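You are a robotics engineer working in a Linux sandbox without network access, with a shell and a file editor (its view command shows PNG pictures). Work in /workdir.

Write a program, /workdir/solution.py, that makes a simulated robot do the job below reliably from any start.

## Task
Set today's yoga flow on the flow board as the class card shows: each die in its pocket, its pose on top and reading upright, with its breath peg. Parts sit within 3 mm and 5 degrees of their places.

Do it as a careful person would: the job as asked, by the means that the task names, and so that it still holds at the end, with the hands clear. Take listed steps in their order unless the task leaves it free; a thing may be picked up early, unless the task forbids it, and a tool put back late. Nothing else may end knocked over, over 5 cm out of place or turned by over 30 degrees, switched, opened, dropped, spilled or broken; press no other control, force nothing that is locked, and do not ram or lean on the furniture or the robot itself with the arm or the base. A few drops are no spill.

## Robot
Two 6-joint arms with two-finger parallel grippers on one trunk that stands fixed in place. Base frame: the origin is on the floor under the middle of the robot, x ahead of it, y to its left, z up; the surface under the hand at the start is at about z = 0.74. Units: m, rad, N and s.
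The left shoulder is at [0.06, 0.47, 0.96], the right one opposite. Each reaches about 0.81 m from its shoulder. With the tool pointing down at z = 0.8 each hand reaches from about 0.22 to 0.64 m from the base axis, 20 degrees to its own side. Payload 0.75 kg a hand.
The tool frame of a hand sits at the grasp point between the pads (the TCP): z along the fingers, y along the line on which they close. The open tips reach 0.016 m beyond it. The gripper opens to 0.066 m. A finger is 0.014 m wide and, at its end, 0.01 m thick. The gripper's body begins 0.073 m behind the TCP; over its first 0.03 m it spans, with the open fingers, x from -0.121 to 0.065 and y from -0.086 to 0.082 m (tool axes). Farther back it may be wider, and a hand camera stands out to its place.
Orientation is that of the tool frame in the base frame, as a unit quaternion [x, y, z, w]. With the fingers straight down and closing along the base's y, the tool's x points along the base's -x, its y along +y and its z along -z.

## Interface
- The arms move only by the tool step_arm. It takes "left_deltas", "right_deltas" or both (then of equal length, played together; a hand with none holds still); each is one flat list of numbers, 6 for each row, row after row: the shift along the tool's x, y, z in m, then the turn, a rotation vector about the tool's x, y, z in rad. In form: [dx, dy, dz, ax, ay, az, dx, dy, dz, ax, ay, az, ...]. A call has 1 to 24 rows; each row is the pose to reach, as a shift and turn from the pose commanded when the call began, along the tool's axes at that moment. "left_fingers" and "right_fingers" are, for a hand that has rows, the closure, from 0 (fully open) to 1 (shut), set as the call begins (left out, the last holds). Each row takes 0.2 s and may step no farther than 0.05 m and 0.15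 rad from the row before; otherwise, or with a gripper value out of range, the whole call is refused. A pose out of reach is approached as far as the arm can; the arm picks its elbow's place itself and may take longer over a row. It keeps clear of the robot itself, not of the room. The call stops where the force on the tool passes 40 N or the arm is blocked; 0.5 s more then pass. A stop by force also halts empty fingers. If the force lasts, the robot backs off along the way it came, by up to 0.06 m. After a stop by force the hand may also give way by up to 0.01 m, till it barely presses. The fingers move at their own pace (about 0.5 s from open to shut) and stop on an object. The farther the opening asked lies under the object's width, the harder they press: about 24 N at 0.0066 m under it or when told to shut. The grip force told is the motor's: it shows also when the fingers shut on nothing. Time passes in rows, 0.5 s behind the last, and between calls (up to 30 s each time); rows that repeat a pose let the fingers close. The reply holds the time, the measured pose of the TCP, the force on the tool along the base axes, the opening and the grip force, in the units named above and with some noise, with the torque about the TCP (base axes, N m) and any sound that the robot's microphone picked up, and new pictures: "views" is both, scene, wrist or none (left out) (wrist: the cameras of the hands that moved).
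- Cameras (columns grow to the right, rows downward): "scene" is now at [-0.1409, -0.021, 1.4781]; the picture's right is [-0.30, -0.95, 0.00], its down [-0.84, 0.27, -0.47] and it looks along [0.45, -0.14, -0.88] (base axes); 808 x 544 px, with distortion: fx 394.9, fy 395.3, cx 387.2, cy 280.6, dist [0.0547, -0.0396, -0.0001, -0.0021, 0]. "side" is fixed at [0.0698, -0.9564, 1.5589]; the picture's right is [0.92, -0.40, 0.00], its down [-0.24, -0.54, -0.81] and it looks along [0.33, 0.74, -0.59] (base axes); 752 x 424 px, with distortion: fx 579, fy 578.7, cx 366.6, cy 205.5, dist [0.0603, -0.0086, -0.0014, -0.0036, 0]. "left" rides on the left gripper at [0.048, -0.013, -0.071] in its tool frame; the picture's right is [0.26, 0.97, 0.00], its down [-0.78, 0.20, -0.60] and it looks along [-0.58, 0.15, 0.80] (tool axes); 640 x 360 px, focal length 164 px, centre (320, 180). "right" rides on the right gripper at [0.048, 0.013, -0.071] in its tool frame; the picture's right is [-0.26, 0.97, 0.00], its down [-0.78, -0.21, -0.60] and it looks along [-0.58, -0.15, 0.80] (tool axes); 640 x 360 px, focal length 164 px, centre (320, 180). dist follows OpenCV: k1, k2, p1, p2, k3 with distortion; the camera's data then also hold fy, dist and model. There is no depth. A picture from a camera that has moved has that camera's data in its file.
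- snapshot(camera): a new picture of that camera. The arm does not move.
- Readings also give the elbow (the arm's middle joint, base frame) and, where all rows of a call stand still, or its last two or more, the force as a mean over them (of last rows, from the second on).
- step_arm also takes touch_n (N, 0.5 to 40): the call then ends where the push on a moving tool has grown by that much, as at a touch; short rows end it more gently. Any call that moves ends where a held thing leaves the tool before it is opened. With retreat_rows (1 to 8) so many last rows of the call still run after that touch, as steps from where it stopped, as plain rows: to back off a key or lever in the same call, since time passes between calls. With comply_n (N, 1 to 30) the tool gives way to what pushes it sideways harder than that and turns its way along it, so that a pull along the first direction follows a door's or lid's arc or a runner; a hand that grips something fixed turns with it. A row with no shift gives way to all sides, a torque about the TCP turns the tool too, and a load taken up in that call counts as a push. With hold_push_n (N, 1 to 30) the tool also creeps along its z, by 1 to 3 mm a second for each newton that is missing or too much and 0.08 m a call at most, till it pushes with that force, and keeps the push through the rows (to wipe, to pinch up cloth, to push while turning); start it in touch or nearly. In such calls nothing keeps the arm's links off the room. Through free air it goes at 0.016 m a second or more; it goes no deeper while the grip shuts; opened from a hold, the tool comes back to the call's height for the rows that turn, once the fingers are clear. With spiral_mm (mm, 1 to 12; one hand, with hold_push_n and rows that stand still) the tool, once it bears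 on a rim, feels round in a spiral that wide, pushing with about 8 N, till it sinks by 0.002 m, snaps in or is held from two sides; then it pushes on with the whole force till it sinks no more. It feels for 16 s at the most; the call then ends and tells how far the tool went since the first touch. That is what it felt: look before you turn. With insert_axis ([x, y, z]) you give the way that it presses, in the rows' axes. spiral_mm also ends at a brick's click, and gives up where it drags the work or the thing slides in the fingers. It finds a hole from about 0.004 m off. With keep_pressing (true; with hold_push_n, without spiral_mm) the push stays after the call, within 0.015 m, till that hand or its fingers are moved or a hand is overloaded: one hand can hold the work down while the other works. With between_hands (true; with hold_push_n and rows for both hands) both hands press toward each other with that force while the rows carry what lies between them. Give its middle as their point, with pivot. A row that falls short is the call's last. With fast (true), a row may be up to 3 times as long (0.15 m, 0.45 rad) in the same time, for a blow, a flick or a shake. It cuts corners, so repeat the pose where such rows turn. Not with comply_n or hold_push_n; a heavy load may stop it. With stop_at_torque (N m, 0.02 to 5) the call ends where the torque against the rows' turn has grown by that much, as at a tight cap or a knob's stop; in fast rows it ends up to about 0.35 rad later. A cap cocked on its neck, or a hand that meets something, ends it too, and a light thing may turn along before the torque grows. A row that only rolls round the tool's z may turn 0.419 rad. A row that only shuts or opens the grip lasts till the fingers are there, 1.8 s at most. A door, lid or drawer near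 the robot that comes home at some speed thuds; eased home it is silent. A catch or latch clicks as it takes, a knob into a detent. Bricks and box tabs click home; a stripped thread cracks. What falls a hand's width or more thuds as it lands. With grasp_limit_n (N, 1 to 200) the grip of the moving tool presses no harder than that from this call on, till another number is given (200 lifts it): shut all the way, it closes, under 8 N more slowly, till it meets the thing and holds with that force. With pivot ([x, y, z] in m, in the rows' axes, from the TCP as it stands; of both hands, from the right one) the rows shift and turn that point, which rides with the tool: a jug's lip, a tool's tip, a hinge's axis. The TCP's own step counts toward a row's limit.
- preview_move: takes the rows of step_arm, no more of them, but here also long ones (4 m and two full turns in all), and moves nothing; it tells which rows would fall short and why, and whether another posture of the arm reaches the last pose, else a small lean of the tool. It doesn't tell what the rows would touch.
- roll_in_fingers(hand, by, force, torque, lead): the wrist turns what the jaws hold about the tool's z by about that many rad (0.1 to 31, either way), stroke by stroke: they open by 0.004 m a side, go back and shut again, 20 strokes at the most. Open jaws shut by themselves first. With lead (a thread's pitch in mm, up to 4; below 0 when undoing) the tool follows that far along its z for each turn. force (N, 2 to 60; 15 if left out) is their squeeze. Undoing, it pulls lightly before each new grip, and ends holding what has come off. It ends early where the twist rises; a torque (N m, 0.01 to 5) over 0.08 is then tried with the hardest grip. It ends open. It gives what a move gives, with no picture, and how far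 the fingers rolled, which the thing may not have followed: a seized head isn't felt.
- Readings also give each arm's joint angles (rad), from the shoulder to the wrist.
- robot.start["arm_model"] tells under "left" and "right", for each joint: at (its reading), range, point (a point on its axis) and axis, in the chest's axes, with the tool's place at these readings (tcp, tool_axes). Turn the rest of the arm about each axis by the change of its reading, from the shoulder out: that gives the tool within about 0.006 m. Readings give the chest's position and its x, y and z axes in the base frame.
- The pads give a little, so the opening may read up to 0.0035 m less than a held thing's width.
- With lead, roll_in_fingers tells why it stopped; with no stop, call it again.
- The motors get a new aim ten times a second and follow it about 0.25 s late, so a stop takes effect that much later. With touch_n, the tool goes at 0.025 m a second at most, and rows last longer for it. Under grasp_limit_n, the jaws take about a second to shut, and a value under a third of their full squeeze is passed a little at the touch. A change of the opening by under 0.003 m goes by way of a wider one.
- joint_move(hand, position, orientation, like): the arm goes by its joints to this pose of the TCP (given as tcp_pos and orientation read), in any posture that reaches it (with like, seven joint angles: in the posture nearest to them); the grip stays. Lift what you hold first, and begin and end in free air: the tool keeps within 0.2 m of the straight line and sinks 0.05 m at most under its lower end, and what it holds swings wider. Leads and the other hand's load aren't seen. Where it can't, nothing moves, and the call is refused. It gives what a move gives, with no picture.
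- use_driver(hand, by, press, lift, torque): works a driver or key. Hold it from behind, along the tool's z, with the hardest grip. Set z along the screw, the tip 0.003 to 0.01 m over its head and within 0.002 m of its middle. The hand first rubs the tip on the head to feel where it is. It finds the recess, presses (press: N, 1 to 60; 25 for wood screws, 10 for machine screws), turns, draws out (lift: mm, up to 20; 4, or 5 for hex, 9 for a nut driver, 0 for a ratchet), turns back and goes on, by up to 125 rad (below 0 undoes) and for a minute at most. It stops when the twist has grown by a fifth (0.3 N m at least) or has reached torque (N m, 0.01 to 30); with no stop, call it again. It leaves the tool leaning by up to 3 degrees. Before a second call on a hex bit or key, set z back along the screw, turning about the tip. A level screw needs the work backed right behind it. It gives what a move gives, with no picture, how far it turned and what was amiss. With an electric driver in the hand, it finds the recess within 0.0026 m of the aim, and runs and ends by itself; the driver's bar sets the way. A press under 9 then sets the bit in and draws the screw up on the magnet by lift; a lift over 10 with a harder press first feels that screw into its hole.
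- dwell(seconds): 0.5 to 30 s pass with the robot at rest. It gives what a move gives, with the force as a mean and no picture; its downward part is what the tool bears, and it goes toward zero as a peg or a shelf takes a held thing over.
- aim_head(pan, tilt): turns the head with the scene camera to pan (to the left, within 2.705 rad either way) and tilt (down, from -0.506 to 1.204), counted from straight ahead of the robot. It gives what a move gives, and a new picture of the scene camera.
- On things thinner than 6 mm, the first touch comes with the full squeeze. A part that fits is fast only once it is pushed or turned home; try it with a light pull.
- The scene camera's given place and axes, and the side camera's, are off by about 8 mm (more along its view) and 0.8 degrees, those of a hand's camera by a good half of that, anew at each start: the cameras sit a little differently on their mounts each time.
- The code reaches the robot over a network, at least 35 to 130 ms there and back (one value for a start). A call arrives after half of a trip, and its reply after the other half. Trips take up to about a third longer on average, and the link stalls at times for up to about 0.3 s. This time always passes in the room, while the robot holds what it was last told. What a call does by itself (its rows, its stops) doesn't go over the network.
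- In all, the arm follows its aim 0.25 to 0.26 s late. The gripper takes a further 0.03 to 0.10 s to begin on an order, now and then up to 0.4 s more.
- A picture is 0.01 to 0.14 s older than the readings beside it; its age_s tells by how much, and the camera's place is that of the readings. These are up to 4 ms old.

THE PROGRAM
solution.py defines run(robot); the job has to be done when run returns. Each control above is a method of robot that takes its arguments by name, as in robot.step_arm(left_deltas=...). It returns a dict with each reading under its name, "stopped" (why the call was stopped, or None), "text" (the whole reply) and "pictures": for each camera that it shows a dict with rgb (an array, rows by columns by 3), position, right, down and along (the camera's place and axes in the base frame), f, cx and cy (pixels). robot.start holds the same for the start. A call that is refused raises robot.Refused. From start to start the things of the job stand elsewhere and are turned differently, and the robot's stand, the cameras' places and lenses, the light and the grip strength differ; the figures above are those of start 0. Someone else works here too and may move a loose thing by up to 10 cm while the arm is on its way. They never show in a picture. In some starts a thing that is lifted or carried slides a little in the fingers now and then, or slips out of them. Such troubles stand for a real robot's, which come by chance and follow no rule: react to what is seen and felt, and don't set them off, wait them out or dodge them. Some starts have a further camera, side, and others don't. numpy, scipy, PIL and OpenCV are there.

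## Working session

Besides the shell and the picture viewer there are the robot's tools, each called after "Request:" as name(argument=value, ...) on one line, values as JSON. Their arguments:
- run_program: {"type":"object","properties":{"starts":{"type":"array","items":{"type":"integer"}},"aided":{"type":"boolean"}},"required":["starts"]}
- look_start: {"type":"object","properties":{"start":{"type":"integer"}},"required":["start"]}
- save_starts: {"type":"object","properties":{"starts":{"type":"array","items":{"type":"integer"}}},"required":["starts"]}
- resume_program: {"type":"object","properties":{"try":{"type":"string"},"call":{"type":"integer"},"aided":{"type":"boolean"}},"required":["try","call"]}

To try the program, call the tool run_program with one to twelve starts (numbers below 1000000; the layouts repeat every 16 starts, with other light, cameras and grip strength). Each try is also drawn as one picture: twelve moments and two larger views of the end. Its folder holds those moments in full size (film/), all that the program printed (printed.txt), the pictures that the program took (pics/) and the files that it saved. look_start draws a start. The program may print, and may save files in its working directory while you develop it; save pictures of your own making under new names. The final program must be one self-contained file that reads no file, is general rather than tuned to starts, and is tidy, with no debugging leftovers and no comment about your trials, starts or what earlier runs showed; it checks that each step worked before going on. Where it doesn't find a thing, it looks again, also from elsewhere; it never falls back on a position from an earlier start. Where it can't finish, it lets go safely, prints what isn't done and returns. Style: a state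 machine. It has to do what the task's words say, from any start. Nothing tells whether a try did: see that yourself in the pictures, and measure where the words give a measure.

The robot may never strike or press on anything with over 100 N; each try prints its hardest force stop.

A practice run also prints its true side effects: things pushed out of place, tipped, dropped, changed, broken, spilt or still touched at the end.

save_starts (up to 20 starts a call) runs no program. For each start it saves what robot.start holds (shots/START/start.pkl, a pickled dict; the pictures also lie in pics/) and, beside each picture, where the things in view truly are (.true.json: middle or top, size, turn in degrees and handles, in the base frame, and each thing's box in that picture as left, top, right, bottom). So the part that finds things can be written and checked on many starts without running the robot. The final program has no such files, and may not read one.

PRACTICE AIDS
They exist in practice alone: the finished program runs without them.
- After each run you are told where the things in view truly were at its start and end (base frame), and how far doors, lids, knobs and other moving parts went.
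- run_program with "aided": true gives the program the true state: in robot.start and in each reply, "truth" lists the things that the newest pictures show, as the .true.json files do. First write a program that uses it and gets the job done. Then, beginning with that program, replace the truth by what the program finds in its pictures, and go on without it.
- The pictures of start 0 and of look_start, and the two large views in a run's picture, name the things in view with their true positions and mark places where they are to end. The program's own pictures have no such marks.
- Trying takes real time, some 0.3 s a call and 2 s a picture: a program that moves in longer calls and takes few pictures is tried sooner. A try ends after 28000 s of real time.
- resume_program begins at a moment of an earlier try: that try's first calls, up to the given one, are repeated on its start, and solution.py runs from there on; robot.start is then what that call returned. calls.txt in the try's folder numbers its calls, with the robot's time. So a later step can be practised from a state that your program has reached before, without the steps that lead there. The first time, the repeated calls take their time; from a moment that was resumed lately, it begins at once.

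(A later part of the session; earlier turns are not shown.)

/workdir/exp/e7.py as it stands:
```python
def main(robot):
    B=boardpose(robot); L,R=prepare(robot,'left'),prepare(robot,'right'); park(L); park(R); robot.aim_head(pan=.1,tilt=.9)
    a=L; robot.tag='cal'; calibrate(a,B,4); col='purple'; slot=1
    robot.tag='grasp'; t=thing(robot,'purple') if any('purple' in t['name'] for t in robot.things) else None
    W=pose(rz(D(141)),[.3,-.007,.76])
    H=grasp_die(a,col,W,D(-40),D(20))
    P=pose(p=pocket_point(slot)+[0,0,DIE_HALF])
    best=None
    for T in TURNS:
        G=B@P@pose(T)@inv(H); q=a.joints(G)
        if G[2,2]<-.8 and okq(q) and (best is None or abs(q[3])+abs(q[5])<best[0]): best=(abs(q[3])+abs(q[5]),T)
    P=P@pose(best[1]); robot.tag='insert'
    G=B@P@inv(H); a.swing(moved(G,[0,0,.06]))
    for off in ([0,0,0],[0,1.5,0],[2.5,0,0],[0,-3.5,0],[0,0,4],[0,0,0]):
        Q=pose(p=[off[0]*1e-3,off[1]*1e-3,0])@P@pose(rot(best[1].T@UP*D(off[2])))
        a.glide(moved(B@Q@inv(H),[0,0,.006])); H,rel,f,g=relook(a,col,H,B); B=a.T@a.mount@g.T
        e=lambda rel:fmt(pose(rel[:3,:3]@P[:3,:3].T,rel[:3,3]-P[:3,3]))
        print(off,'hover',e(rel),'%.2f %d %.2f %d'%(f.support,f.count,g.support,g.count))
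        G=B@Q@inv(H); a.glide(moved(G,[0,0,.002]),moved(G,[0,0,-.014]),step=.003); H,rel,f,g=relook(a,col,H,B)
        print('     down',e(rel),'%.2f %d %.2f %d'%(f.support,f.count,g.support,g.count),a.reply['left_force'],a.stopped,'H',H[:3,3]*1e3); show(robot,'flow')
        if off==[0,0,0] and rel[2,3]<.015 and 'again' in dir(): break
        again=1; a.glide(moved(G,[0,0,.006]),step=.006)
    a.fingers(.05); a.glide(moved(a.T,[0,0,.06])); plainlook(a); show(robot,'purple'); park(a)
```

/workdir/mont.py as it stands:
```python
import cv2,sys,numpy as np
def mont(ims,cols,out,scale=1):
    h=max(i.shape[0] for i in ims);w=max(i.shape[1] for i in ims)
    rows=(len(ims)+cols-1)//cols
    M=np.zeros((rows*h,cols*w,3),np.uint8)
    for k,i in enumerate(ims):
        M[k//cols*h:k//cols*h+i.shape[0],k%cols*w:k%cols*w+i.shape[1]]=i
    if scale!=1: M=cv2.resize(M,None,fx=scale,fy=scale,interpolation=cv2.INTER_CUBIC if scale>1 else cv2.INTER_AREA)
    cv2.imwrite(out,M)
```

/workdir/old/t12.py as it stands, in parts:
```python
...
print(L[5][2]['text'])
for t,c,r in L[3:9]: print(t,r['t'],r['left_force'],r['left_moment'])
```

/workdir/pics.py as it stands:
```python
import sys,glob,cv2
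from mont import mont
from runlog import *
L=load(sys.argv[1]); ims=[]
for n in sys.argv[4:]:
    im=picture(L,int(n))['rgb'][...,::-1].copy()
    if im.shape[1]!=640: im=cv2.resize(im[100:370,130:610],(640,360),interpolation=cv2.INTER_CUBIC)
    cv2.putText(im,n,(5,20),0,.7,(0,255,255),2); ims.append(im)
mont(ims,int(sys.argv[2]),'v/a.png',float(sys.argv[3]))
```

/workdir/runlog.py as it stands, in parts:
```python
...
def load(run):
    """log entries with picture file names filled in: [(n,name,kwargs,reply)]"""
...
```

Request:
run_program(starts=[128,129,132,133,137,142], aided=true)

```text
start 128: the program ran to its end; ended at 2132 s after 720 calls; force stops 3, the hardest at 40 N; side effects: none; picture: runs/021_start128/film.png
truly, at the start (base frame, m): flow board middle [0.526, 0.035, 0.753], turned -88.0 degrees; green pose die middle [0.322, -0.107, 0.76], turned -56.0 degrees; purple pose die middle [0.3, -0.007, 0.76], turned 141.0 degrees; red pose die middle [0.372, 0.05, 0.76], turned -172.0 degrees; yellow pose die middle [0.315, 0.203, 0.76], turned 59.0 degrees; teal pose die middle [0.396, 0.185, 0.76], turned -21.0 degrees; black pose die middle [0.406, -0.091, 0.76], turned -14.0 degrees; blue breath peg middle [0.282, 0.084, 0.755], turned 177.0 degrees; orange breath peg middle [0.496, -0.279, 0.755], turned 26.0 degrees; orange breath peg middle [0.425, 0.133, 0.755], turned -14.0 degrees; blue breath peg middle [0.592, -0.233, 0.755], turned 12.0 degrees; blue breath peg middle [0.42, -0.028, 0.755], turned -143.0 degrees; orange breath peg middle [0.298, -0.295, 0.755], turned 177.0 degrees; peg holder middle [0.345, -0.2, 0.75], turned -90.0 degrees; white petal middle [0.38, 0.439, 0.784], turned -90.0 degrees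; white petal middle [0.465, 0.467, 0.784], turned -90.0 degrees
truly, at the end (base frame, m): flow board middle [0.528, 0.035, 0.753], turned -89.0 degrees; green pose die middle [0.322, -0.107, 0.76], turned -56.0 degrees; purple pose die middle [0.542, 0.138, 0.774], turned -89.0 degrees; red pose die middle [0.543, 0.069, 0.774], turned -89.0 degrees; yellow pose die middle [0.545, 0.002, 0.774], turned -89.0 degrees; teal pose die middle [0.545, -0.067, 0.774], turned -90.0 degrees; black pose die middle [0.546, -0.135, 0.774], turned -89.0 degrees; blue breath peg middle [0.544, 0.207, 0.763], turned 42.0 degrees; orange breath peg middle [0.49, -0.135, 0.77], turned 78.0 degrees; orange breath peg middle [0.486, 0.136, 0.77], turned 16.0 degrees; blue breath peg middle [0.49, -0.067, 0.77], turned 117.0 degrees; blue breath peg middle [0.489, 0.0, 0.77], turned -95.0 degrees; orange breath peg middle [0.487, 0.068, 0.77], turned 64.0 degrees; white petal middle [0.38, 0.551, 0.784], turned -90.0 degrees; white petal middle [0.38, 0.495, 0.784], turned -90.0 degrees; white petal middle [0.38, 0.607, 0.784], turned -90.0 degrees
INSERT: dropped on purpose
INSERT: dropped on purpose
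INSERT: dropped on purpose
GRASP: the hand does not get down to the part
GRASP: the hand does not get down to the part
INSERT: dropped on purpose
INSERT: dropped on purpose
INSERT: dropped on purpose
GRASP: the hand does not get down to the part
GRASP: the hand does not get down to the part
GRASP: the hand does not get down to the part
GRASP: the hand does not get down to the part
GRASP: the hand does not get down to the part
GRASP: the hand does not get down to the part
RECOVER: the left arm stopped: stopped in row 1 (left hand): the force on the tool passed its limit at 40 N (the readings are from after the stop); the commanded pose is now the measured one
GRASP: the left arm stopped: stopped in row 4 (left hand): the held thing left the tool; the commanded pose is now the measured one
CARRY: the right arm stopped: stopped in row 1 (right hand): the held thing left the tool; the commanded pose is now the measured one
GRASP: the hand does not get down to the part
GRASP: the left arm stopped: stopped in row 1 (left hand): the force on the tool passed its limit at 40 N (the readings are from after the stop); the commanded pose is now the measured one
APPROACH: the blue peg does not keep its place
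GRASP: the hand does not get down to the part
GRASP: the hand does not get down to the part
GRASP: the hand does not get down to the part
GRASP: the hand does not get down to the part
GRASP: the hand does not get down to the part
GRASP: the hand does not get down to the part
GRASP: the hand does not get down to the part
GRASP: the hand does not get down to the part
GRASP: the hand does not get down to the part
GRASP: the hand does not get down to the part
GRASP: the left arm stopped: stopped in row 1 (left hand): the force on the tool passed its limit at 40 N (the readings are from after the stop); the commanded pose is now the measured one
GRASP: the hand does not get down to the part
GRASP: the hand does not get down to the part
Not done: pocket 1, hole 1
VERDICT [(1, 'green pose die'), (1, 'blue breath peg')]
calls 720 t 2132.3 real 2787 cpu 839

start 129: the program ran to its end; ended at 1959 s after 647 calls; force stops 0; side effects: none; picture: runs/021_start129/film.png
truly, at the start (base frame, m): flow board middle [0.585, 0.192, 0.753], turned -84.0 degrees; green pose die middle [0.389, 0.059, 0.76], turned -87.0 degrees; purple pose die middle [0.356, 0.176, 0.76], turned -154.0 degrees; red pose die middle [0.434, 0.147, 0.76], turned -158.0 degrees; yellow pose die middle [0.425, 0.366, 0.76], turned 151.0 degrees; teal pose die middle [0.402, 0.253, 0.76], turned -5.0 degrees; black pose die middle [0.447, 0.08, 0.76], turned 0.0 degrees; blue breath peg middle [0.305, 0.011, 0.755], turned -102.0 degrees; orange breath peg middle [0.384, -0.119, 0.755], turned 39.0 degrees; orange breath peg middle [0.633, -0.098, 0.755], turned 64.0 degrees; blue breath peg middle [0.544, -0.131, 0.755], turned 96.0 degrees; blue breath peg middle [0.45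, 0.029, 0.755], turned -23.0 degrees; orange breath peg middle [0.336, 0.07, 0.755], turned -110.0 degrees; peg holder middle [0.395, -0.05, 0.75], turned -90.0 degrees; white petal middle [0.43, 0.589, 0.784], turned -90.0 degrees; white petal middle [0.515, 0.617, 0.784], turned -90.0 degrees
truly, at the end (base frame, m): flow board middle [0.591, 0.191, 0.753], turned -87.0 degrees; green pose die middle [0.389, 0.059, 0.76], turned -87.0 degrees; purple pose die middle [0.356, 0.176, 0.76], turned -154.0 degrees; red pose die middle [0.434, 0.147, 0.76], turned -158.0 degrees; yellow pose die middle [0.494, 0.022, 0.76], turned -146.0 degrees; teal pose die middle [0.402, 0.253, 0.76], turned -5.0 degrees; black pose die middle [0.447, 0.08, 0.76], turned 0.0 degrees; blue breath peg middle [0.598, 0.358, 0.763], turned -162.0 degrees; orange breath peg middle [0.602, 0.297, 0.763], turned -23.0 degrees; orange breath peg middle [0.633, -0.098, 0.755], turned 64.0 degrees; blue breath peg middle [0.553, 0.155, 0.77], turned 130.0 degrees; blue breath peg middle [0.604, 0.159, 0.763], turned 94.0 degrees; orange breath peg middle [0.614, 0.147, 0.763], turned -86.0 degrees; peg holder middle [0.395, -0.05, 0.75], turned -90.0 degrees; class card middle [0.825, 0.067, 0.873], turned -84.0 degrees; orange sweat towel middle [0.476, -0.511, 0.743]
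INSERT: dropped on purpose
GRASP: the hand does not get down to the part
GRASP: the hand does not get down to the part
GRASP: the hand does not get down to the part
SET_DOWN: the orange peg is not where it was
APPROACH: the orange peg is not where it was
INSERT: dropped on purpose
INSERT: dropped on purpose
APPROACH: the blue peg is not where it was
INSERT: dropped on purpose
APPROACH: the blue peg does not keep its place
GRASP: the hand does not get down to the part
INSERT: dropped on purpose
APPROACH: the blue peg does not keep its place
APPROACH: the blue peg does not keep its place
GRASP: the hand does not get down to the part
GRASP: the hand does not get down to the part
APPROACH: the blue peg does not keep its place
APPROACH: the blue peg does not keep its place
APPROACH: the blue peg does not keep its place
GRASP: the fingers missed the blue peg
INSERT: dropped on purpose
APPROACH: no way to grip the blue peg
GRASP: the hand does not get down to the part
GRASP: the hand does not get down to the part
GRASP: the hand does not get down to the part
GRASP: the hand does not get down to the part
APPROACH: the blue peg does not keep its place
APPROACH: the blue peg does not keep its place
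APPROACH: the blue peg is not where it was
APPROACH: the blue peg does not keep its place
APPROACH: the blue peg does not keep its place
APPROACH: the blue peg is not where it was
CARRY: the yellow die does not sit in the fingers as it should
RECOVER: row 1 steps farther than a row can; nothing moved
RECOVER: row 1 steps farther than a row can; nothing moved
RECOVER: row 1 steps farther than a row can; nothing moved
RECOVER: row 1 steps farther than a row can; nothing moved
RECOVER: row 1 steps farther than a row can; nothing moved
RECOVER: row 1 steps farther than a row can; nothing moved
FINISH: row 1 steps farther than a row can; nothing moved
FINISH: row 1 steps farther than a row can; nothing moved
FINISH: row 1 steps farther than a row can; nothing moved
Not done: pocket 1, pocket 2, pocket 3, pocket 4, pocket 5, pocket 6, hole 1, hole 2, hole 3, hole 5, hole 6
VERDICT [(1, 'green pose die'), (1, 'blue breath peg'), (2, 'purple pose die'), (2, 'orange breath peg'), (3, 'red pose die'), (3, 'orange breath peg'), (4, 'yellow pose die'), (5, 'teal pose die'), (5, 'blue breath peg'), (6, 'black pose die'), (6, 'orange breath peg')]
calls 638 t 1958.7 real 2225 cpu 658

start 132: the program ran to its end; ended at 2798 s after 905 calls; force stops 0; side effects: none; picture: runs/021_start132/film.png
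truly, at the start (base frame, m): flow board middle [0.614, 0.211, 0.753], turned 93.0 degrees; green pose die middle [0.378, 0.05, 0.76], turned -58.0 degrees; purple pose die middle [0.361, 0.361, 0.76], turned -171.0 degrees; red pose die middle [0.434, 0.194, 0.76], turned 169.0 degrees; yellow pose die middle [0.45, 0.281, 0.76], turned 47.0 degrees; teal pose die middle [0.465, 0.358, 0.76], turned 9.0 degrees; black pose die middle [0.489, 0.037, 0.76], turned 0.0 degrees; blue breath peg middle [0.499, -0.087, 0.755], turned -171.0 degrees; orange breath peg middle [0.332, -0.121, 0.755], turned -180.0 degrees; orange breath peg middle [0.311, 0.004, 0.755], turned 76.0 degrees; blue breath peg middle [0.496, -0.131, 0.755], turned -50.0 degrees; blue breath peg middle [0.562, -0.077, 0.755], turned -72.0 degrees; orange breath peg middle [0.494, 0.205, 0.755], turned -7.0 degrees; peg holder middle [0.395, -0.05, 0.75], turned -90.0 degrees
truly, at the end (base frame, m): flow board middle [0.605, 0.21, 0.753], turned 90.0 degrees; green pose die middle [0.59, 0.04, 0.774], turned 90.0 degrees; purple pose die middle [0.59, 0.107, 0.774], turned 90.0 degrees; red pose die middle [0.434, 0.194, 0.76], turned 169.0 degrees; yellow pose die middle [0.589, 0.244, 0.774], turned 91.0 degrees; teal pose die middle [0.588, 0.312, 0.774], turned 90.0 degrees; black pose die middle [0.588, 0.38, 0.774], turned 90.0 degrees; blue breath peg middle [0.589, 0.175, 0.763], turned -87.0 degrees; orange breath peg middle [0.645, 0.108, 0.77], turned -154.0 degrees; orange breath peg middle [0.644, 0.38, 0.77], turned 94.0 degrees; blue breath peg middle [0.645, 0.04, 0.77], turned -164.0 degrees; blue breath peg middle [0.644, 0.312, 0.77], turned -28.0 degrees; orange breath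 peg middle [0.646, 0.176, 0.77], turned 104.0 degrees; white petal middle [0.43, 0.589, 0.784], turned -90.0 degrees; white petal middle [0.43, 0.645, 0.784], turned -90.0 degrees; white petal middle [0.43, 0.701, 0.784], turned -90.0 degrees
INSERT: dropped on purpose
APPROACH: the orange peg does not keep its place
GRASP: the hand does not get down to the part
GRASP: the hand does not get down to the part
GRASP: the hand does not get down to the part
GRASP: the hand does not get down to the part
GRASP: the hand does not get down to the part
GRASP: the hand does not get down to the part
GRASP: the hand does not get down to the part
INSERT: dropped on purpose
INSERT: dropped on purpose
INSERT: dropped on purpose
INSERT: dropped on purpose
INSERT: dropped on purpose
APPROACH: no way to grip the blue peg
GRASP: the hand does not get down to the part
GRASP: the hand does not get down to the part
APPROACH: the blue peg does not keep its place
APPROACH: the blue peg does not keep its place
APPROACH: the blue peg does not keep its place
APPROACH: the blue peg does not keep its place
GRASP: the hand does not get down to the part
GRASP: the hand does not get down to the part
GRASP: the hand does not get down to the part
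GRASP: the hand does not get down to the part
APPROACH: the blue peg does not keep its place
APPROACH: the blue peg does not keep its place
APPROACH: the blue peg does not keep its place
CARRY: the left arm stopped: stopped in row 8 (left hand): the held thing left the tool; the commanded pose is now the measured one
CARRY: the left arm stopped: stopped in row 8 (left hand): the held thing left the tool; the commanded pose is now the measured one
GRASP: the hand does not get down to the part
GRASP: the hand does not get down to the part
GRASP: the hand does not get down to the part
GRASP: the hand does not get down to the part
GRASP: the hand does not get down to the part
GRASP: the hand does not get down to the part
APPROACH: the blue peg does not keep its place
APPROACH: the blue peg does not keep its place
APPROACH: the blue peg does not keep its place
GRASP: the hand does not get down to the part
Not done: pocket 3, hole 4
VERDICT [(3, 'red pose die'), (4, 'blue breath peg')]
calls 905 t 2798.0 real 3246 cpu 1076

start 133: the program ran to its end; ended at 2636 s after 806 calls; force stops 1, the hardest at 40 N; side effects: none; picture: runs/021_start133/film.png
truly, at the start (base frame, m): flow board middle [0.538, -0.067, 0.753], turned 98.0 degrees; green pose die middle [0.326, -0.091, 0.76], turned -85.0 degrees; purple pose die middle [0.472, 0.225, 0.76], turned -72.0 degrees; red pose die middle [0.377, 0.091, 0.76], turned 166.0 degrees; yellow pose die middle [0.397, 0.183, 0.76], turned 67.0 degrees; teal pose die middle [0.284, 0.156, 0.76], turned 14.0 degrees; black pose die middle [0.37, -0.028, 0.76], turned 0.0 degrees; blue breath peg middle [0.295, 0.087, 0.755], turned 11.0 degrees; orange breath peg middle [0.34, -0.295, 0.755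], turned 1.0 degrees; orange breath peg middle [0.41, -0.107, 0.755], turned -45.0 degrees; blue breath peg middle [0.264, -0.088, 0.755], turned 17.0 degrees; blue breath peg middle [0.302, -0.279, 0.755], turned 41.0 degrees; orange breath peg middle [0.301, -0.042, 0.755], turned -174.0 degrees; peg holder middle [0.345, -0.2, 0.75], turned -90.0 degrees; white petal middle [0.38, 0.439, 0.784], turned -90.0 degrees; white petal middle [0.465, 0.467, 0.784], turned -90.0 degrees
truly, at the end (base frame, m): flow board middle [0.564, -0.057, 0.753], turned 106.0 degrees; green pose die middle [0.326, -0.091, 0.76], turned -85.0 degrees; purple pose die middle [0.472, 0.225, 0.76], turned -72.0 degrees; red pose die middle [0.557, -0.094, 0.774], turned 106.0 degrees; yellow pose die middle [0.539, -0.029, 0.774], turned 107.0 degrees; teal pose die middle [0.519, 0.037, 0.774], turned 107.0 degrees; black pose die middle [0.5, 0.102, 0.774], turned 106.0 degrees; blue breath peg middle [0.574, 0.052, 0.77], turned -102.0 degrees; orange breath peg middle [0.582, -0.159, 0.763], turned 67.0 degrees; orange breath peg middle [0.63, -0.144, 0.77], turned -138.0 degrees; blue breath peg middle [0.594, -0.216, 0.763], turned -77.0 degrees; blue breath peg middle [0.604, -0.234, 0.763], turned 105.0 degrees; orange breath peg middle [0.555, 0.118, 0.77], turned 154.0 degrees; white petal middle [0.38, 0.551, 0.784], turned -90.0 degrees; white petal middle [0.38, 0.495, 0.784], turned -90.0 degrees; white petal middle [0.38, 0.607, 0.784], turned -90.0 degrees
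INSERT: dropped on purpose
GRASP: the hand does not get down to the part
GRASP: the hand does not get down to the part
INSERT: dropped on purpose
INSERT: dropped on purpose
GRASP: the hand does not get down to the part
INSERT: dropped on purpose
APPROACH: the blue peg is not where it was
INSERT: dropped on purpose
INSERT: dropped on purpose
APPROACH: the orange peg is not where it was
GRASP: the hand does not get down to the part
GRASP: the hand does not get down to the part
GRASP: the hand does not get down to the part
APPROACH: no way to grip the blue peg
GRASP: the hand does not get down to the part
GRASP: the hand does not get down to the part
GRASP: the hand does not get down to the part
GRASP: the hand does not get down to the part
GRASP: the hand does not get down to the part
GRASP: the hand does not get down to the part
GRASP: the hand does not get down to the part
GRASP: the hand does not get down to the part
GRASP: the right arm stopped: stopped in row 1 (right hand): the force on the tool passed its limit at 40 N (the readings are from after the stop); the commanded pose is now the measured one
GRASP: the hand does not get down to the part
GRASP: the hand does not get down to the part
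GRASP: the hand does not get down to the part
GRASP: the hand does not get down to the part
GRASP: the hand does not get down to the part
GRASP: the hand does not get down to the part
GRASP: the hand does not get down to the part
GRASP: the hand does not get down to the part
GRASP: the hand does not get down to the part
GRASP: the hand does not get down to the part
GRASP: the hand does not get down to the part
GRASP: the hand does not get down to the part
APPROACH: the blue peg is not where it was
APPROACH: the blue peg is not where it was
GRASP: the hand does not get down to the part
GRASP: the hand does not get down to the part
Not done: pocket 1, pocket 2, hole 1, hole 3, hole 4
VERDICT [(1, 'green pose die'), (1, 'blue breath peg'), (2, 'purple pose die'), (3, 'orange breath peg'), (4, 'blue breath peg')]
calls 806 t 2635.8 real 3209 cpu 1096

start 137: the program ran to its end; ended at 2231 s after 773 calls; force stops 1, the hardest at 40 N; side effects: none; picture: runs/021_start137/film.png
truly, at the start (base frame, m): flow board middle [0.575, 0.169, 0.753], turned -96.0 degrees; green pose die middle [0.34, 0.07, 0.76], turned -84.0 degrees; purple pose die middle [0.322, 0.429, 0.76], turned -71.0 degrees; red pose die middle [0.421, 0.17, 0.76], turned -157.0 degrees; yellow pose die middle [0.328, 0.166, 0.76], turned -47.0 degrees; teal pose die middle [0.339, 0.298, 0.76], turned 22.0 degrees; black pose die middle [0.417, 0.064, 0.76], turned -20.0 degrees; blue breath peg middle [0.298, -0.092, 0.755], turned 97.0 degrees; orange breath peg middle [0.354, 0.02, 0.755], turned 134.0 degrees; orange breath peg middle [0.482, -0.128, 0.755], turned -139.0 degrees; blue breath peg middle [0.384, -0.148, 0.755], turned -159.0 degrees; blue breath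 peg middle [0.367, -0.125, 0.749], turned 0.0 degrees; orange breath peg middle [0.297, 0.017, 0.755], turned -29.0 degrees; peg holder middle [0.395, -0.05, 0.75], turned -90.0 degrees; white petal middle [0.43, 0.589, 0.784], turned -90.0 degrees; class card middle [0.788, 0.27, 0.873], turned -89.0 degrees
truly, at the end (base frame, m): flow board middle [0.589, 0.166, 0.753], turned -102.0 degrees; green pose die middle [0.34, 0.07, 0.76], turned -84.0 degrees; purple pose die middle [0.626, 0.261, 0.774], turned -102.0 degrees; red pose die middle [0.611, 0.195, 0.774], turned -102.0 degrees; yellow pose die middle [0.597, 0.129, 0.774], turned -102.0 degrees; teal pose die middle [0.583, 0.062, 0.774], turned -102.0 degrees; black pose die middle [0.568, -0.004, 0.774], turned -102.0 degrees; blue breath peg middle [0.643, 0.326, 0.763], turned 171.0 degrees; orange breath peg middle [0.571, 0.274, 0.77], turned 33.0 degrees; orange breath peg middle [0.514, 0.008, 0.77], turned -167.0 degrees; blue breath peg middle [0.528, 0.074, 0.77], turned 159.0 degrees; blue breath peg middle [0.542, 0.141, 0.77], turned 97.0 degrees; orange breath peg middle [0.557, 0.207, 0.77], turned 122.0 degrees; white petal middle [0.43, 0.589, 0.784], turned -90.0 degrees; white petal middle [0.43, 0.645, 0.784], turned -90.0 degrees; white petal middle [0.43, 0.701, 0.784], turned -90.0 degrees
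INSERT: dropped on purpose
INSERT: dropped on purpose
APPROACH: the blue peg does not keep its place
APPROACH: the blue peg does not keep its place
INSERT: dropped on purpose
INSERT: dropped on purpose
INSERT: dropped on purpose
INSERT: dropped on purpose
GRASP: the hand does not get down to the part
GRASP: the hand does not get down to the part
GRASP: the hand does not get down to the part
GRASP: the hand does not get down to the part
GRASP: the hand does not get down to the part
GRASP: the hand does not get down to the part
APPROACH: the yellow die is not where it was
CHECK: the board does not show where it was
GRASP: the hand does not get down to the part
GRASP: the hand does not get down to the part
GRASP: the hand does not get down to the part
GRASP: the left arm stopped: stopped in row 1 (left hand): the force on the tool passed its limit at 40 N (the readings are from after the stop); the commanded pose is now the measured one
GRASP: the hand does not get down to the part
GRASP: the hand does not get down to the part
GRASP: the hand does not get down to the part
APPROACH: the blue peg does not keep its place
GRASP: the hand does not get down to the part
GRASP: the hand does not get down to the part
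GRASP: the hand does not get down to the part
GRASP: the hand does not get down to the part
GRASP: the hand does not get down to the part
GRASP: the hand does not get down to the part
GRASP: the hand does not get down to the part
GRASP: the hand does not get down to the part
Not done: pocket 1, hole 1
VERDICT [(1, 'green pose die'), (1, 'blue breath peg')]
calls 773 t 2230.7 real 2818 cpu 803

start 142: the program ran to its end; ended at 1603 s after 675 calls; force stops 0; side effects: none; picture: runs/021_start142/film.png
truly, at the start (base frame, m): flow board middle [0.515, 0.01, 0.753], turned -90.0 degrees; green pose die middle [0.321, -0.076, 0.76], turned -109.0 degrees; purple pose die middle [0.285, 0.013, 0.76], turned -97.0 degrees; red pose die middle [0.348, 0.04, 0.76], turned -161.0 degrees; yellow pose die middle [0.367, 0.174, 0.76], turned -87.0 degrees; teal pose die middle [0.296, 0.149, 0.76], turned -1.0 degrees; black pose die middle [0.397, -0.084, 0.76], turned -26.0 degrees; blue breath peg middle [0.504, -0.263, 0.755], turned 134.0 degrees; orange breath peg middle [0.315, -0.15, 0.755], turned 47.0 degrees; orange breath peg middle [0.414, 0.059, 0.755], turned -97.0 degrees; blue breath peg middle [0.331, -0.278, 0.755], turned -111.0 degrees; blue breath peg middle [0.263, -0.09, 0.755], turned 54.0 degrees; orange breath peg middle [0.625, 0.092, 0.755], turned 174.0 degrees; peg holder middle [0.345, -0.2, 0.75], turned -90.0 degrees; white petal middle [0.38, 0.439, 0.784], turned -90.0 degrees; white petal middle [0.465, 0.467, 0.784], turned -90.0 degrees
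truly, at the end (base frame, m): flow board middle [0.532, 0.005, 0.753], turned -95.0 degrees; green pose die middle [0.562, 0.174, 0.774], turned -95.0 degrees; purple pose die middle [0.285, 0.013, 0.76], turned -97.0 degrees; red pose die middle [0.55, 0.038, 0.774], turned -95.0 degrees; yellow pose die middle [0.545, -0.03, 0.774], turned -95.0 degrees; teal pose die middle [0.539, -0.098, 0.774], turned -94.0 degrees; black pose die middle [0.533, -0.166, 0.774], turned -95.0 degrees; blue breath peg middle [0.484, -0.093, 0.77], turned 128.0 degrees; orange breath peg middle [0.478, -0.161, 0.77], turned 103.0 degrees; orange breath peg middle [0.558, 0.108, 0.763], turned -20.0 degrees; blue breath peg middle [0.489, -0.025, 0.77], turned -17.0 degrees; blue breath peg middle [0.506, 0.178, 0.77], turned -87.0 degrees; orange breath peg middle [0.495, 0.042, 0.77], turned 136.0 degrees; white petal middle [0.38, 0.551, 0.784], turned -90.0 degrees; white petal middle [0.38, 0.607, 0.784], turned -90.0 degrees; white petal middle [0.38, 0.495, 0.784], turned -90.0 degrees
INSERT: dropped on purpose
INSERT: dropped on purpose
GRASP: the hand does not get down to the part
GRASP: the hand does not get down to the part
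GRASP: the hand does not get down to the part
APPROACH: the orange peg is not where it was
INSERT: dropped on purpose
INSERT: dropped on purpose
INSERT: dropped on purpose
INSERT: dropped on purpose
GRASP: the hand does not get down to the part
GRASP: the hand does not get down to the part
GRASP: the hand does not get down to the part
GRASP: the hand does not get down to the part
GRASP: the hand does not get down to the part
GRASP: the hand does not get down to the part
GRASP: the hand does not get down to the part
GRASP: the hand does not get down to the part
GRASP: the hand does not get down to the part
APPROACH: the orange peg does not keep its place
APPROACH: no way to grip the orange peg
There is no way to bring the purple die to pocket 2.
Not done: pocket 2, hole 2
VERDICT [(2, 'purple pose die'), (2, 'orange breath peg')]
calls 675 t 1603.3 real 1704 cpu 391
```

```bash
cd /workdir; for r in runs/021_start{128,137,142,133}; do echo $r; grep -A0 'SCOOP\|^approach\|^grasp' $r/trace.txt | awk '/^approach/{a=$5" h"$NF} /SCOOP/{if(s)print s; s=a" "$0} /^grasp/{if(s)print s" OK "$NF; s=""} END{if(s)print s}' | sed 's/@\[[^h]*h/ h/; s/  */ /g' | head -22; done
```

```text
runs/021_start128
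L(82,15) h3 SCOOP #88 lag [-2.1 -1.2 7.3] shift [-2.5 0.3 -0. ] w 24.3 [-1.3 -9.9 -0. ]
L(116,15) h3 SCOOP #102 lag [ 0.5 -0.2 7.4] shift [ 2.8 1.3 0. ] w 23.8 [ 4.4 -9. -0. ] OK 16.5
L(-64,15) h1 SCOOP #279 lag [ 4.4 1. 8. ] shift [ 3.1 1.5 0. ] w 22.6 [ 4.3 -9. -0. ]
L(-52,40) h1 SCOOP #290 lag [ 8.7 1.4 9.2] shift [-6. -4.6 0. ] w 23.4 [ 6.1 -7.9 -0. ]
L(128,-30) h3 SCOOP #301 lag [ 3.8 -3.5 8.6] shift [-5.8 -4.6 0. ] w 22.5 [ 6.2 -7.8 -0. ]
L(113,-35) h1 SCOOP #312 lag [ 9.4 0.5 13.2] shift [-6.3 -2.8 0. ] w 23.3 [-4. 9.2 -0. ]
L(-67,40) h1 SCOOP #323 lag [ 8.6 1.4 9.1] shift [-6.5 -2.7 0. ] w 23.0 [ 3.9 -9.2 0. ]
L(113,-35) h1 SCOOP #333 lag [ 9.3 -1.6 13.3] shift [-6.5 -2.9 0. ] w 23.2 [-4.1 9.1 -0. ] OK 38.8
L(-67,15) h1 SCOOP #520 lag [ 1.6 -1.5 7.7] shift [-7. -2.9 -0. ] w 23.0 [ 3.8 -9.2 -0. ]
L(-154,15) h4 SCOOP #560 lag [-0.4 0.7 8. ] shift [ 0.9 -1.8 0. ] w 36.7 [ 4.2 -9.1 0. ]
L(-67,15) h1 SCOOP #572 lag [ 2.4 -1.2 8.1] shift [-0. -0. -0.] w 22.6 [ 3.8 -9.3 -0. ]
L(-67,40) h1 SCOOP #584 lag [ 9. 2.1 8.9] shift [ 1.6 0.7 -0. ] w 23.7 [ 3.8 -9.2 -0. ]
L(34,0) h13 SCOOP #596 lag [-0.1 -0.4 7.4] shift [ 1.2 -1.7 -0. ] w 36.2 [ 5.7 -8.2 -0. ]
L(-133,30) h7 SCOOP #610 lag [ 0.2 -2.4 8.8] shift [ 0. -0. 0.] w 35.2 [ 5.3 -8.5 0. ]
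L(51,-30) h16 SCOOP #623 lag [ 2. -0.2 12.1] shift [ 0.5 -0.4 0. ] w 36.6 [ 5.9 -8.1 0. ]
L(-129,0) h7 SCOOP #635 lag [ 0.2 -1.1 8. ] shift [ 0.7 -0.6 0. ] w 36.7 [ 5.8 -8.2 0. ]
L(123,0) h3 SCOOP #646 lag [-1. -3.7 7.9] shift [-4.7 -3.2 0. ] w 23.5 [ 5.6 -8.3 -0. ]
L(-132,30) h7 SCOOP #658 lag [ 2.7 -2. 8.1] shift [ 1.8 -1.6 -0. ] w 35.7 [ 5.4 -8.4 -0. ]
L(-56,15) h1 SCOOP #670 lag [ 7.3 2.6 8.8] shift [ 5. 3.3 -0. ] w 23.7 [ 5.5 -8.4 -0. ]
L(56,15) h16 SCOOP #700 lag [ 0.1 -0.7 9.6] shift [-0.2 0.2 0. ] w 37.5 [ 6.6 -7.5 -0. ]
L(-154,15) h10 SCOOP #713 lag [-0.3 1.3 7.5] shift [ 0.1 -0.2 -0. ] w 37.0 [ 6.5 -7.6 -0. ]
runs/021_start137
L(86,-40) h1 SCOOP #245 lag [ 6.7 0.6 13.2] shift [-9.9 0.6 0. ] w 23.3 [ 0.6 10. -0. ] OK 16.4
L(-96,30) h1 SCOOP #281 lag [ 5.3 1.3 9.1] shift [-9.6 1. -0. ] w 22.8 [-1.1 -9.9 0. ] OK 16.7
L(84,-40) h1 SCOOP #334 lag [ 6.3 0.3 12.6] shift [-9.7 0.9 0. ] w 23.0 [ 1. 10. -0.]
L(83,15) h1 SCOOP #343 lag [ 0.5 0.1 10. ] shift [-10.9 1.2 0. ] w 24.6 [ 1.1 9.9 0. ]
L(82,-40) h1 SCOOP #355 lag [ 5.9 -0.5 13.8] shift [-3.5 0.5 -0. ] w 23.3 [ 1.3 9.9 -0. ]
L(-95,0) h3 SCOOP #366 lag [ 2. -0.8 9.2] shift [-5.2 0.5 0. ] w 23.5 [ 1. 9.9 -0. ] OK 39.0
L(-104,30) h1 SCOOP #564 lag [ 3. -1.2 6.9] shift [10.5 -2.7 0. ] w 22.9 [-2.5 -9.7 0. ]
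L(79,15) h1 SCOOP #577 lag [ 0.2 -0.8 9.7] shift [-2.6 0.5 -0. ] w 25.2 [ 1.8 9.8 -0. ]
L(-10,15) h13 SCOOP #588 lag [ 2.7 -3.3 8.9] shift [ -2. -11.1 -0. ] w 35.9 [-1.7 -9.8 -0. ]
L(79,15) h1 SCOOP #611 lag [ 0.6 -0.4 9.3] shift [ 5. -0.9 0. ] w 24.6 [ 1.9 9.8 -0. ]
L(-99,0) h3 SCOOP #623 lag [ 0.4 -0. 8.9] shift [-4. 0.7 0. ] w 23.4 [ 1.6 9.9 -0. ]
L(153,-35) h19 SCOOP #634 lag [ 9.4 3.7 13.6] shift [ 2.2 4.4 0. ] w 36.1 [ 1.9 9.8 0. ]
L(-98,30) h1 SCOOP #668 lag [ 2.6 -0.2 9.7] shift [ 6.9 -1. 0. ] w 23.9 [-1.5 -9.9 0. ]
L(-8,15) h13 SCOOP #679 lag [ 3.3 -0.2 9. ] shift [-1.4 -9.7 -0. ] w 36.5 [-1.4 -9.9 -0. ]
L(-23,15) h10 SCOOP #694 lag [ 2.5 -0.4 8.7] shift [-0. -0. 0.] w 36.1 [ 1.4 9.9 -0. ]
L(157,-35) h19 SCOOP #708 lag [ 7.6 0.2 13.5] shift [ 0.3 0.6 -0. ] w 36.1 [ 1.4 9.9 -0. ]
L(-24,15) h11 SCOOP #724 lag [ 3. -0.4 8.5] shift [ 0.1 0.3 -0. ] w 36.2 [ 1.6 9.9 -0. ]
L(157,-35) h19 SCOOP #738 lag [ 7.3 1.8 13.5] shift [ 0.3 0.8 -0. ] w 35.6 [ 1.3 9.9 -0. ]
L(-23,15) h11 SCOOP #752 lag [ 2.9 1.7 7.7] shift [ 0.2 0.5 -0. ] w 35.6 [ 1.5 9.9 -0. ]
L(157,-30) h19 SCOOP #766 lag [ 6.3 -3.8 12.6] shift [ 0.4 1. 0. ] w 36.1 [ 1.2 9.9 0. ]
runs/021_start142
L(82,-40) h1 SCOOP #68 lag [ 5.3 -3.2 14.2] shift [-4. 0.6 -0. ] w 23.8 [ 1.4 9.9 0. ]
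L(83,-40) h1 SCOOP #82 lag [ 5.3 -0.4 13.8] shift [ 2.9 -0.3 -0. ] w 21.9 [ 1.2 9.9 -0. ]
L(-109,30) h3 SCOOP #95 lag [ 5.7 -2.6 11. ] shift [ 1.6 -0.6 -0. ] w 23.4 [ 3.4 9.4 0. ] OK 16.9
L(76,-40) h1 SCOOP #281 lag [ 7.4 -0.9 14.4] shift [ 0.5 -0.1 0. ] w 22.5 [ 2.3 9.7 0. ]
L(-35,15) h13 SCOOP #294 lag [ 1.7 -3.6 10.2] shift [ -7.2 -10.2 -0. ] w 35.7 [-5.8 -8.2 -0. ] OK 16.8
L(-36,15) h13 SCOOP #327 lag [ 1. -3. 9.6] shift [-6.1 -8.3 -0. ] w 35.7 [-5.9 -8.1 -0. ]
L(124,-30) h19 SCOOP #341 lag [ 4.8 -3.5 12.7] shift [ 0. 0. -0.] w 36.3 [ 6.5 7.6 -0. ]
L(126,0) h20 SCOOP #354 lag [ 1.7 -2.2 8.7] shift [ 2.9 2.1 -0. ] w 36.2 [ 6.2 7.8 -0. ]
L(-55,30) h20 SCOOP #371 lag [ 5.3 0.3 8.1] shift [-6.4 -4.4 0. ] w 35.8 [-6.5 -7.6 0. ] OK 39.4
L(-109,15) h3 SCOOP #612 lag [ 4.2 -1.4 10.9] shift [-2.2 0.8 0. ] w 23.1 [ 3.3 9.4 0. ]
L(-107,15) h3 SCOOP #625 lag [ 2.8 -1.1 10. ] shift [-3.4 1.1 -0. ] w 22.3 [ 3.1 9.5 0. ]
L(-109,15) h3 SCOOP #639 lag [ 2.9 -2.5 10.6] shift [-1.9 0.7 0. ] w 21.9 [ 3.3 9.4 -0. ]
runs/021_start133
R(14,15) h1 SCOOP #48 lag [ 5.8 -3.9 10.3] shift [-0.6 2.2 0. ] w 23.4 [ 9.7 2.5 -0. ]
R(-169,0) h3 SCOOP #59 lag [-1.7 9.8 12. ] shift [-0.3 1.7 -0. ] w 23.2 [ 9.8 1.9 -0. ] OK 16.7
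R(0,40) h1 SCOOP #101 lag [ 5.2 -2.7 9.4] shift [ 0. -8.4 0. ] w 23.9 [10. 0. -0.] OK 16.7
R(97,15) h1 SCOOP #207 lag [ 6.5 2.1 11.4] shift [-1.2 -0.2 0. ] w 22.8 [-1.2 9.9 0. ]
R(-84,0) h3 SCOOP #221 lag [ 0.8 1.4 9.7] shift [-10.5 -0.9 -0. ] w 23.6 [-0.9 10. -0. ]
R(94,30) h1 SCOOP #232 lag [ 8.2 0.2 10.5] shift [ 7.1 0.6 0. ] w 22.4 [-0.8 10. -0. ] OK 16.7
R(59,0) h19 SCOOP #297 lag [ 2.4 -0.7 10. ] shift [ 4.2 -2.4 0. ] w 36.8 [ 9.7 -2.6 0. ]
R(-79,0) h3 SCOOP #314 lag [ 2.2 -0.1 11.2] shift [-11.2 -2.1 0. ] w 23.6 [-1.8 9.8 0. ]
R(-71,-30) h3 SCOOP #328 lag [ 4.6 -0.1 13. ] shift [ 6.8 2.3 -0. ] w 23.5 [-3.2 9.5 -0. ]
R(81,30) h19 SCOOP #338 lag [ 4.5 0.5 10.6] shift [ 3.1 -0.5 0. ] w 35.0 [ 9.9 1.1 0. ]
R(79,0) h20 SCOOP #348 lag [ 1.6 0.7 9.1] shift [ 3.7 -0.7 -0. ] w 36.9 [10. 0.8 -0. ]
R(113,30) h1 SCOOP #364 lag [ 0.8 0.6 10.7] shift [ 0.2 0.1 -0. ] w 24.0 [-4. 9.1 -0. ]
R(-83,0) h4 SCOOP #378 lag [ 1.4 -0.5 8.6] shift [ 1.7 0.2 0. ] w 36.2 [ 9.9 1.2 0. ]
R(103,30) h10 SCOOP #388 lag [ 3. 1.1 10.2] shift [ 2.7 0.6 -0. ] w 35.0 [-8.8 -4.7 0. ]
R(107,30) h1 SCOOP #414 lag [ 5.7 0.7 10.3] shift [ 3. 0.9 -0. ] w 22.4 [-2.9 9.6 -0. ]
R(89,0) h10 SCOOP #434 lag [ 2.4 -0.3 8.6] shift [-4.3 0. 0. ] w 36.4 [-9.7 -2.6 0. ]
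R(25,15) h4 SCOOP #447 lag [ 3.7 -0.7 10.1] shift [-1.4 2.8 0. ] w 35.7 [-4.4 9. 0. ]
R(-71,-30) h3 SCOOP #461 lag [ 5. 1.4 13.7] shift [-5.8 -2. -0. ] w 23.4 [-3.2 9.5 -0. ]
R(84,30) h20 SCOOP #472 lag [ 3.3 0.5 9.4] shift [ 0.4 -0. 0. ] w 36.4 [ 9.9 1.6 0. ]
R(-97,-30) h10 SCOOP #481 lag [ 6.5 0.3 11.5] shift [ 1. -0.1 -0. ] w 35.3 [ 9.9 1.3 -0. ]
R(94,0) h20 SCOOP #497 lag [ 1.6 0.9 9.2] shift [-1.4 -0.1 0. ] w 36.4 [ 9.4 3.4 -0. ]
R(7,30) h10 SCOOP #510 lag [ 6.5 1.2 12.4] shift [-0.7 4.9 0. ] w 36.2 [-3.9 9.2 0. ] OK 16.5
```

```bash
cd /workdir && tail -42 runs/021_start129/trace.txt | cut -c1-170 | head -28; grep -B12 -m1 'does not keep' runs/021_start137/trace.txt | cut -c1-150
```

```text
    locate #587 [-2.6 -0.9 -2. ] [-10.   -0.8   0. ]
  !! approach #587 the blue peg does not keep its place
  !! approach #587 the blue peg does not keep its place
recover #589 t=1806 ->SURVEY 
survey #593 t=1815 ->CHOOSE gre pur yel tea bla blu_ blu_ board [ 594.5  196.3] -85.6 spots 9
choose #593 t=1815 ->APPROACH =========== hole 1 blue at [ 595.8  367.   761.8]
    locate #595 [ 4.7 -5.3  1.2] [-8.3 -5.6 -0. ]
    locate #597 [-4.6  5.2 -1.5] [-3.1  9.5 -0. ]
    locate #599 [ 4.4 -6.   1.3] [-8.9 -4.5 -0. ]
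    locate #601 [-4.7  6.2 -1. ] [-3.1  9.5 -0. ]
    locate #603 [ 4.6 -6.1  0.8] [-8.6 -5.1 -0. ]
  !! approach #603 the blue peg does not keep its place
  !! approach #603 the blue peg does not keep its place
recover #605 t=1865 ->SURVEY 
survey #608 t=1872 ->CHOOSE gre pur red yel tea bla blu_ blu_ board [ 594.5  196.3] -85.6 spots 9
choose #608 t=1872 ->APPROACH =========== hole 5 blue at [ 600.4  162.9  761.7]
    hidden 0.67
  !! locate #611 the blue peg is not where it was
  !! approach #611 the blue peg is not where it was
  !! approach #611 the blue peg is not where it was
recover #613 t=1896 ->SURVEY 
survey #617 t=1905 ->CHOOSE gre pur red yel tea bla blu_ board [ 594.5  196.3] -85.6 spots 9
choose #617 t=1905 ->APPROACH =========== pocket 4 yellow at [ 424.6  368.4  759.8]
    locate #619 [ 0.2  0.6  0.8] [ 0.1  0.2 -1. ]
approach #619 t=1914 ->GRASP L(62,-15)@[ 428  375  772] hold 1
      glide #620 lag [-0.1 -0.5  0.2] z 771.7
      glide #622 lag [-1.2 -0.4 -0.7] z 820.6
    held #623 H [  3.    0.2  13.5]  s0.87
grasp #49 t=145 ->CARRY w 16.3
    held #51 H [  1.8   0.2  12.9] d [-0.1 -0.   0.3] [-0.   0.1  0. ] s1.00
carry #51 t=148 ->INSERT L(-66,30)@[ 561  342  788]
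    DROP 52 pocket 1
recover #55 t=155 ->SURVEY 
survey #58 t=161 ->CHOOSE gre pur red yel tea bla blu blu_ blu_ ora ora ora board [ 585.3  164.2] -95.8 spots 6
choose #58 t=161 ->APPROACH =========== hole 1 blue at [ 607.8  341.1  761.6]
    locate #60 [ 2.9  0.4  0.5] [ 0.5 10.  -0. ]
    locate #63 [-0.3 -3.8  0. ] [ -0.1 -10.   -0. ]
    locate #65 [ 0.7  2.1  0.5] [ 0.2 10.  -0. ]
    locate #67 [-0.6 -2.5 -0.8] [ -0.2 -10.   -0. ]
    locate #69 [ 0.4  2.5  0.7] [ 0.1 10.  -0. ]
  !! approach #69 the blue peg does not keep its place
```

```bash
cd /workdir && tail -14 runs/021_start129/trace.txt | cut -c1-170 | head -6; python3 - <<'E'
from dev import *
L=load('runs/021_start129')
for n,nm,k,r in L[-24:-6]:
    if isinstance(r,str): print(n,nm,r,{a:np.round(b[:6],3) for a,b in k.items() if 'delt' in a}); continue
    print(n,nm,r.get('left_joint angles'),r.get('left_width'),r.get('left_tcp_pos'))
E
python3 pics.py runs/021_start137 2 1 63 65 343 366
```

```text
grasp #623 t=1919 ->CARRY w 39.2
    poor sight 0.07
  !! sight_held #626 the yellow die does not sit in the fingers as it should
  !! carry #626 the yellow die does not sit in the fingers as it should
  !! carry #626 the yellow die does not sit in the fingers as it should
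  !! recover #632 row 1 steps farther than a row can; nothing moved
624 step_arm [0.374, 0.724, 0.0, 1.227, 0.042, 1.124, -0.923] 0.0392 [0.5559, 0.2672, 0.8348]
625 step_arm [0.564, 0.997, 0.0, 0.735, -0.162, 1.176, -2.456] 0.0392 [0.6058, 0.1597, 0.8332]
626 snapshot None None None
627 step_arm [0.565, 0.983, 0.0, 0.705, -0.159, 1.223, -2.464] 0.0392 [0.6048, 0.1594, 0.8494]
628 step_arm [0.656, 0.901, 0.0, 0.801, -0.038, 1.19, -0.052] 0.0392 [0.5549, 0.098, 0.8673]
629 step_arm [0.752, 0.827, 0.0, 0.942, 0.075, 1.103, 2.48] 0.0392 [0.4952, 0.0445, 0.8682]
630 step_arm [0.77, 0.867, 0.0, 1.031, 0.105, 0.969, 2.889] 0.0392 [0.4831, 0.0364, 0.82]
631 step_arm [0.77, 0.925, 0.0, 1.037, 0.112, 0.873, 2.878] 0.0392 [0.489, 0.0311, 0.7896]
632 step_arm [0.768, 0.923, 0.0, 1.038, 0.119, 0.871, 2.878] 0.051 [0.4887, 0.0304, 0.79]
632 step_arm row 1 steps farther than a row can; nothing moved {'left_deltas': array([ 0. , -0. , -0. ,  0. ,  0.1,  0. ])}
633 step_arm [0.768, 0.923, 0.0, 1.038, 0.113, 0.871, 2.878] 0.0628 [0.4891, 0.0308, 0.7899]
633 step_arm row 1 steps farther than a row can; nothing moved {'left_deltas': array([ 0. , -0. , -0. ,  0. ,  0.1,  0. ])}
634 step_arm [0.768, 0.923, 0.0, 1.038, 0.117, 0.871, 2.878] 0.0663 [0.4887, 0.0305, 0.79]
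634 step_arm row 1 steps farther than a row can; nothing moved {'left_deltas': array([ 0. , -0. , -0. ,  0. ,  0.1,  0. ])}
635 step_arm [0.768, 0.923, 0.0, 1.038, 0.117, 0.871, 2.878] 0.0663 [0.4887, 0.0305, 0.7899]
635 step_arm row 1 steps farther than a row can; nothing moved {'left_deltas': array([ 0. , -0. , -0. ,  0. ,  0.1,  0. ])}
636 step_arm [0.768, 0.923, 0.0, 1.038, 0.117, 0.871, 2.878] 0.0663 [0.4887, 0.0306, 0.7898]
636 step_arm row 1 steps farther than a row can; nothing moved {'left_deltas': array([ 0. , -0. , -0. ,  0. ,  0.1,  0. ])}Traceback (most recent call last):
  File "/workdir/pics.py", line 6, in <module>
    im=picture(L,int(n))['rgb'][...,::-1].copy()
       ~~~~~~~~~~~~~~~~~^^^^^^^
TypeError: 'NoneType' object is not subscriptable
```

View /workdir/v/a.png

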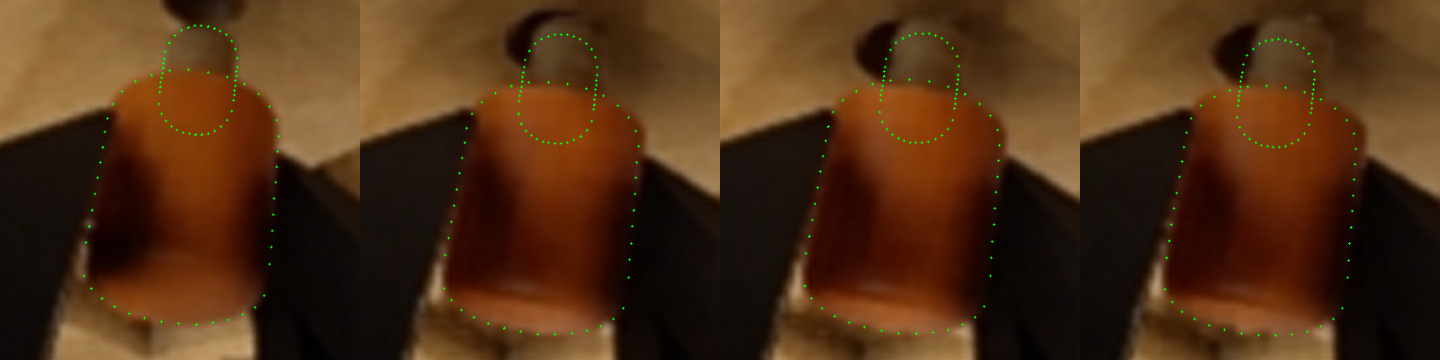

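```bash
cd /workdir && python3 - <<'E'
from dev import *
L=load('runs/021_start129'); np.set_printoptions(precision=3)
for n,nm,k,r in L:
    if 628<=n<=632 and not isinstance(r,str):
        d=np.reshape(k['left_deltas'],(-1,6)); print(n,len(d),d[-1],r['left_force'],r['left_moment'],r['left_joint angles'], r['text'][-200:].replace('\n',' | ') if n==631 else '')
print([n for n,nm,k,r in load('runs/021_start137') if nm=='snapshot' and (58<n<70 or 330<n<370)])
E
python3 pics.py runs/021_start129 2 1 623 626 617
```

```text
628 24 [-0.052  0.057 -0.025  0.035 -0.172 -2.37 ] [6.6, -4.5, -0.6] [0.02, 0.11, -0.04] [0.656, 0.901, 0.0, 0.801, -0.038, 1.19, -0.052] 
629 24 [ 0.009 -0.08  -0.007  0.083  0.159 -2.486] [5.0, -4.2, -1.3] [0.06, 0.0, -0.06] [0.752, 0.827, 0.0, 0.942, 0.075, 1.103, 2.48] 
630 6 [-0.015  0.021  0.062 -0.03  -0.017 -0.413] [0.0, -0.3, 1.2] [0.03, -0.01, 0.04] [0.77, 0.867, 0.0, 1.031, 0.105, 0.969, 2.889] 
631 7 [-0.015 -0.001  0.048  0.001 -0.    -0.001] [-1.8, 2.6, 14.0] [0.07, -0.07, 0.03] [0.77, 0.925, 0.0, 1.037, 0.112, 0.873, 2.878] allow a turn about the tool's z of: [5.934, -0.175] | chest position: [-0.0003, 0.0001, 0.96] | chest axes: [[1.0, 0.0, 0.0003], [0.0, 1.0, -0.0001], [-0.0003, 0.0001, 1.0]] | head pan, tilt: [0.101, 0.902]
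632 4 [ 0.  0.  0.  0.  0.  0.] [1.4, -1.7, -0.4] [0.06, 0.07, 0.04] [0.768, 0.923, 0.0, 1.038, 0.119, 0.871, 2.878] 
[60, 63, 65, 67, 69, 332, 341, 351, 353, 362, 364]
```

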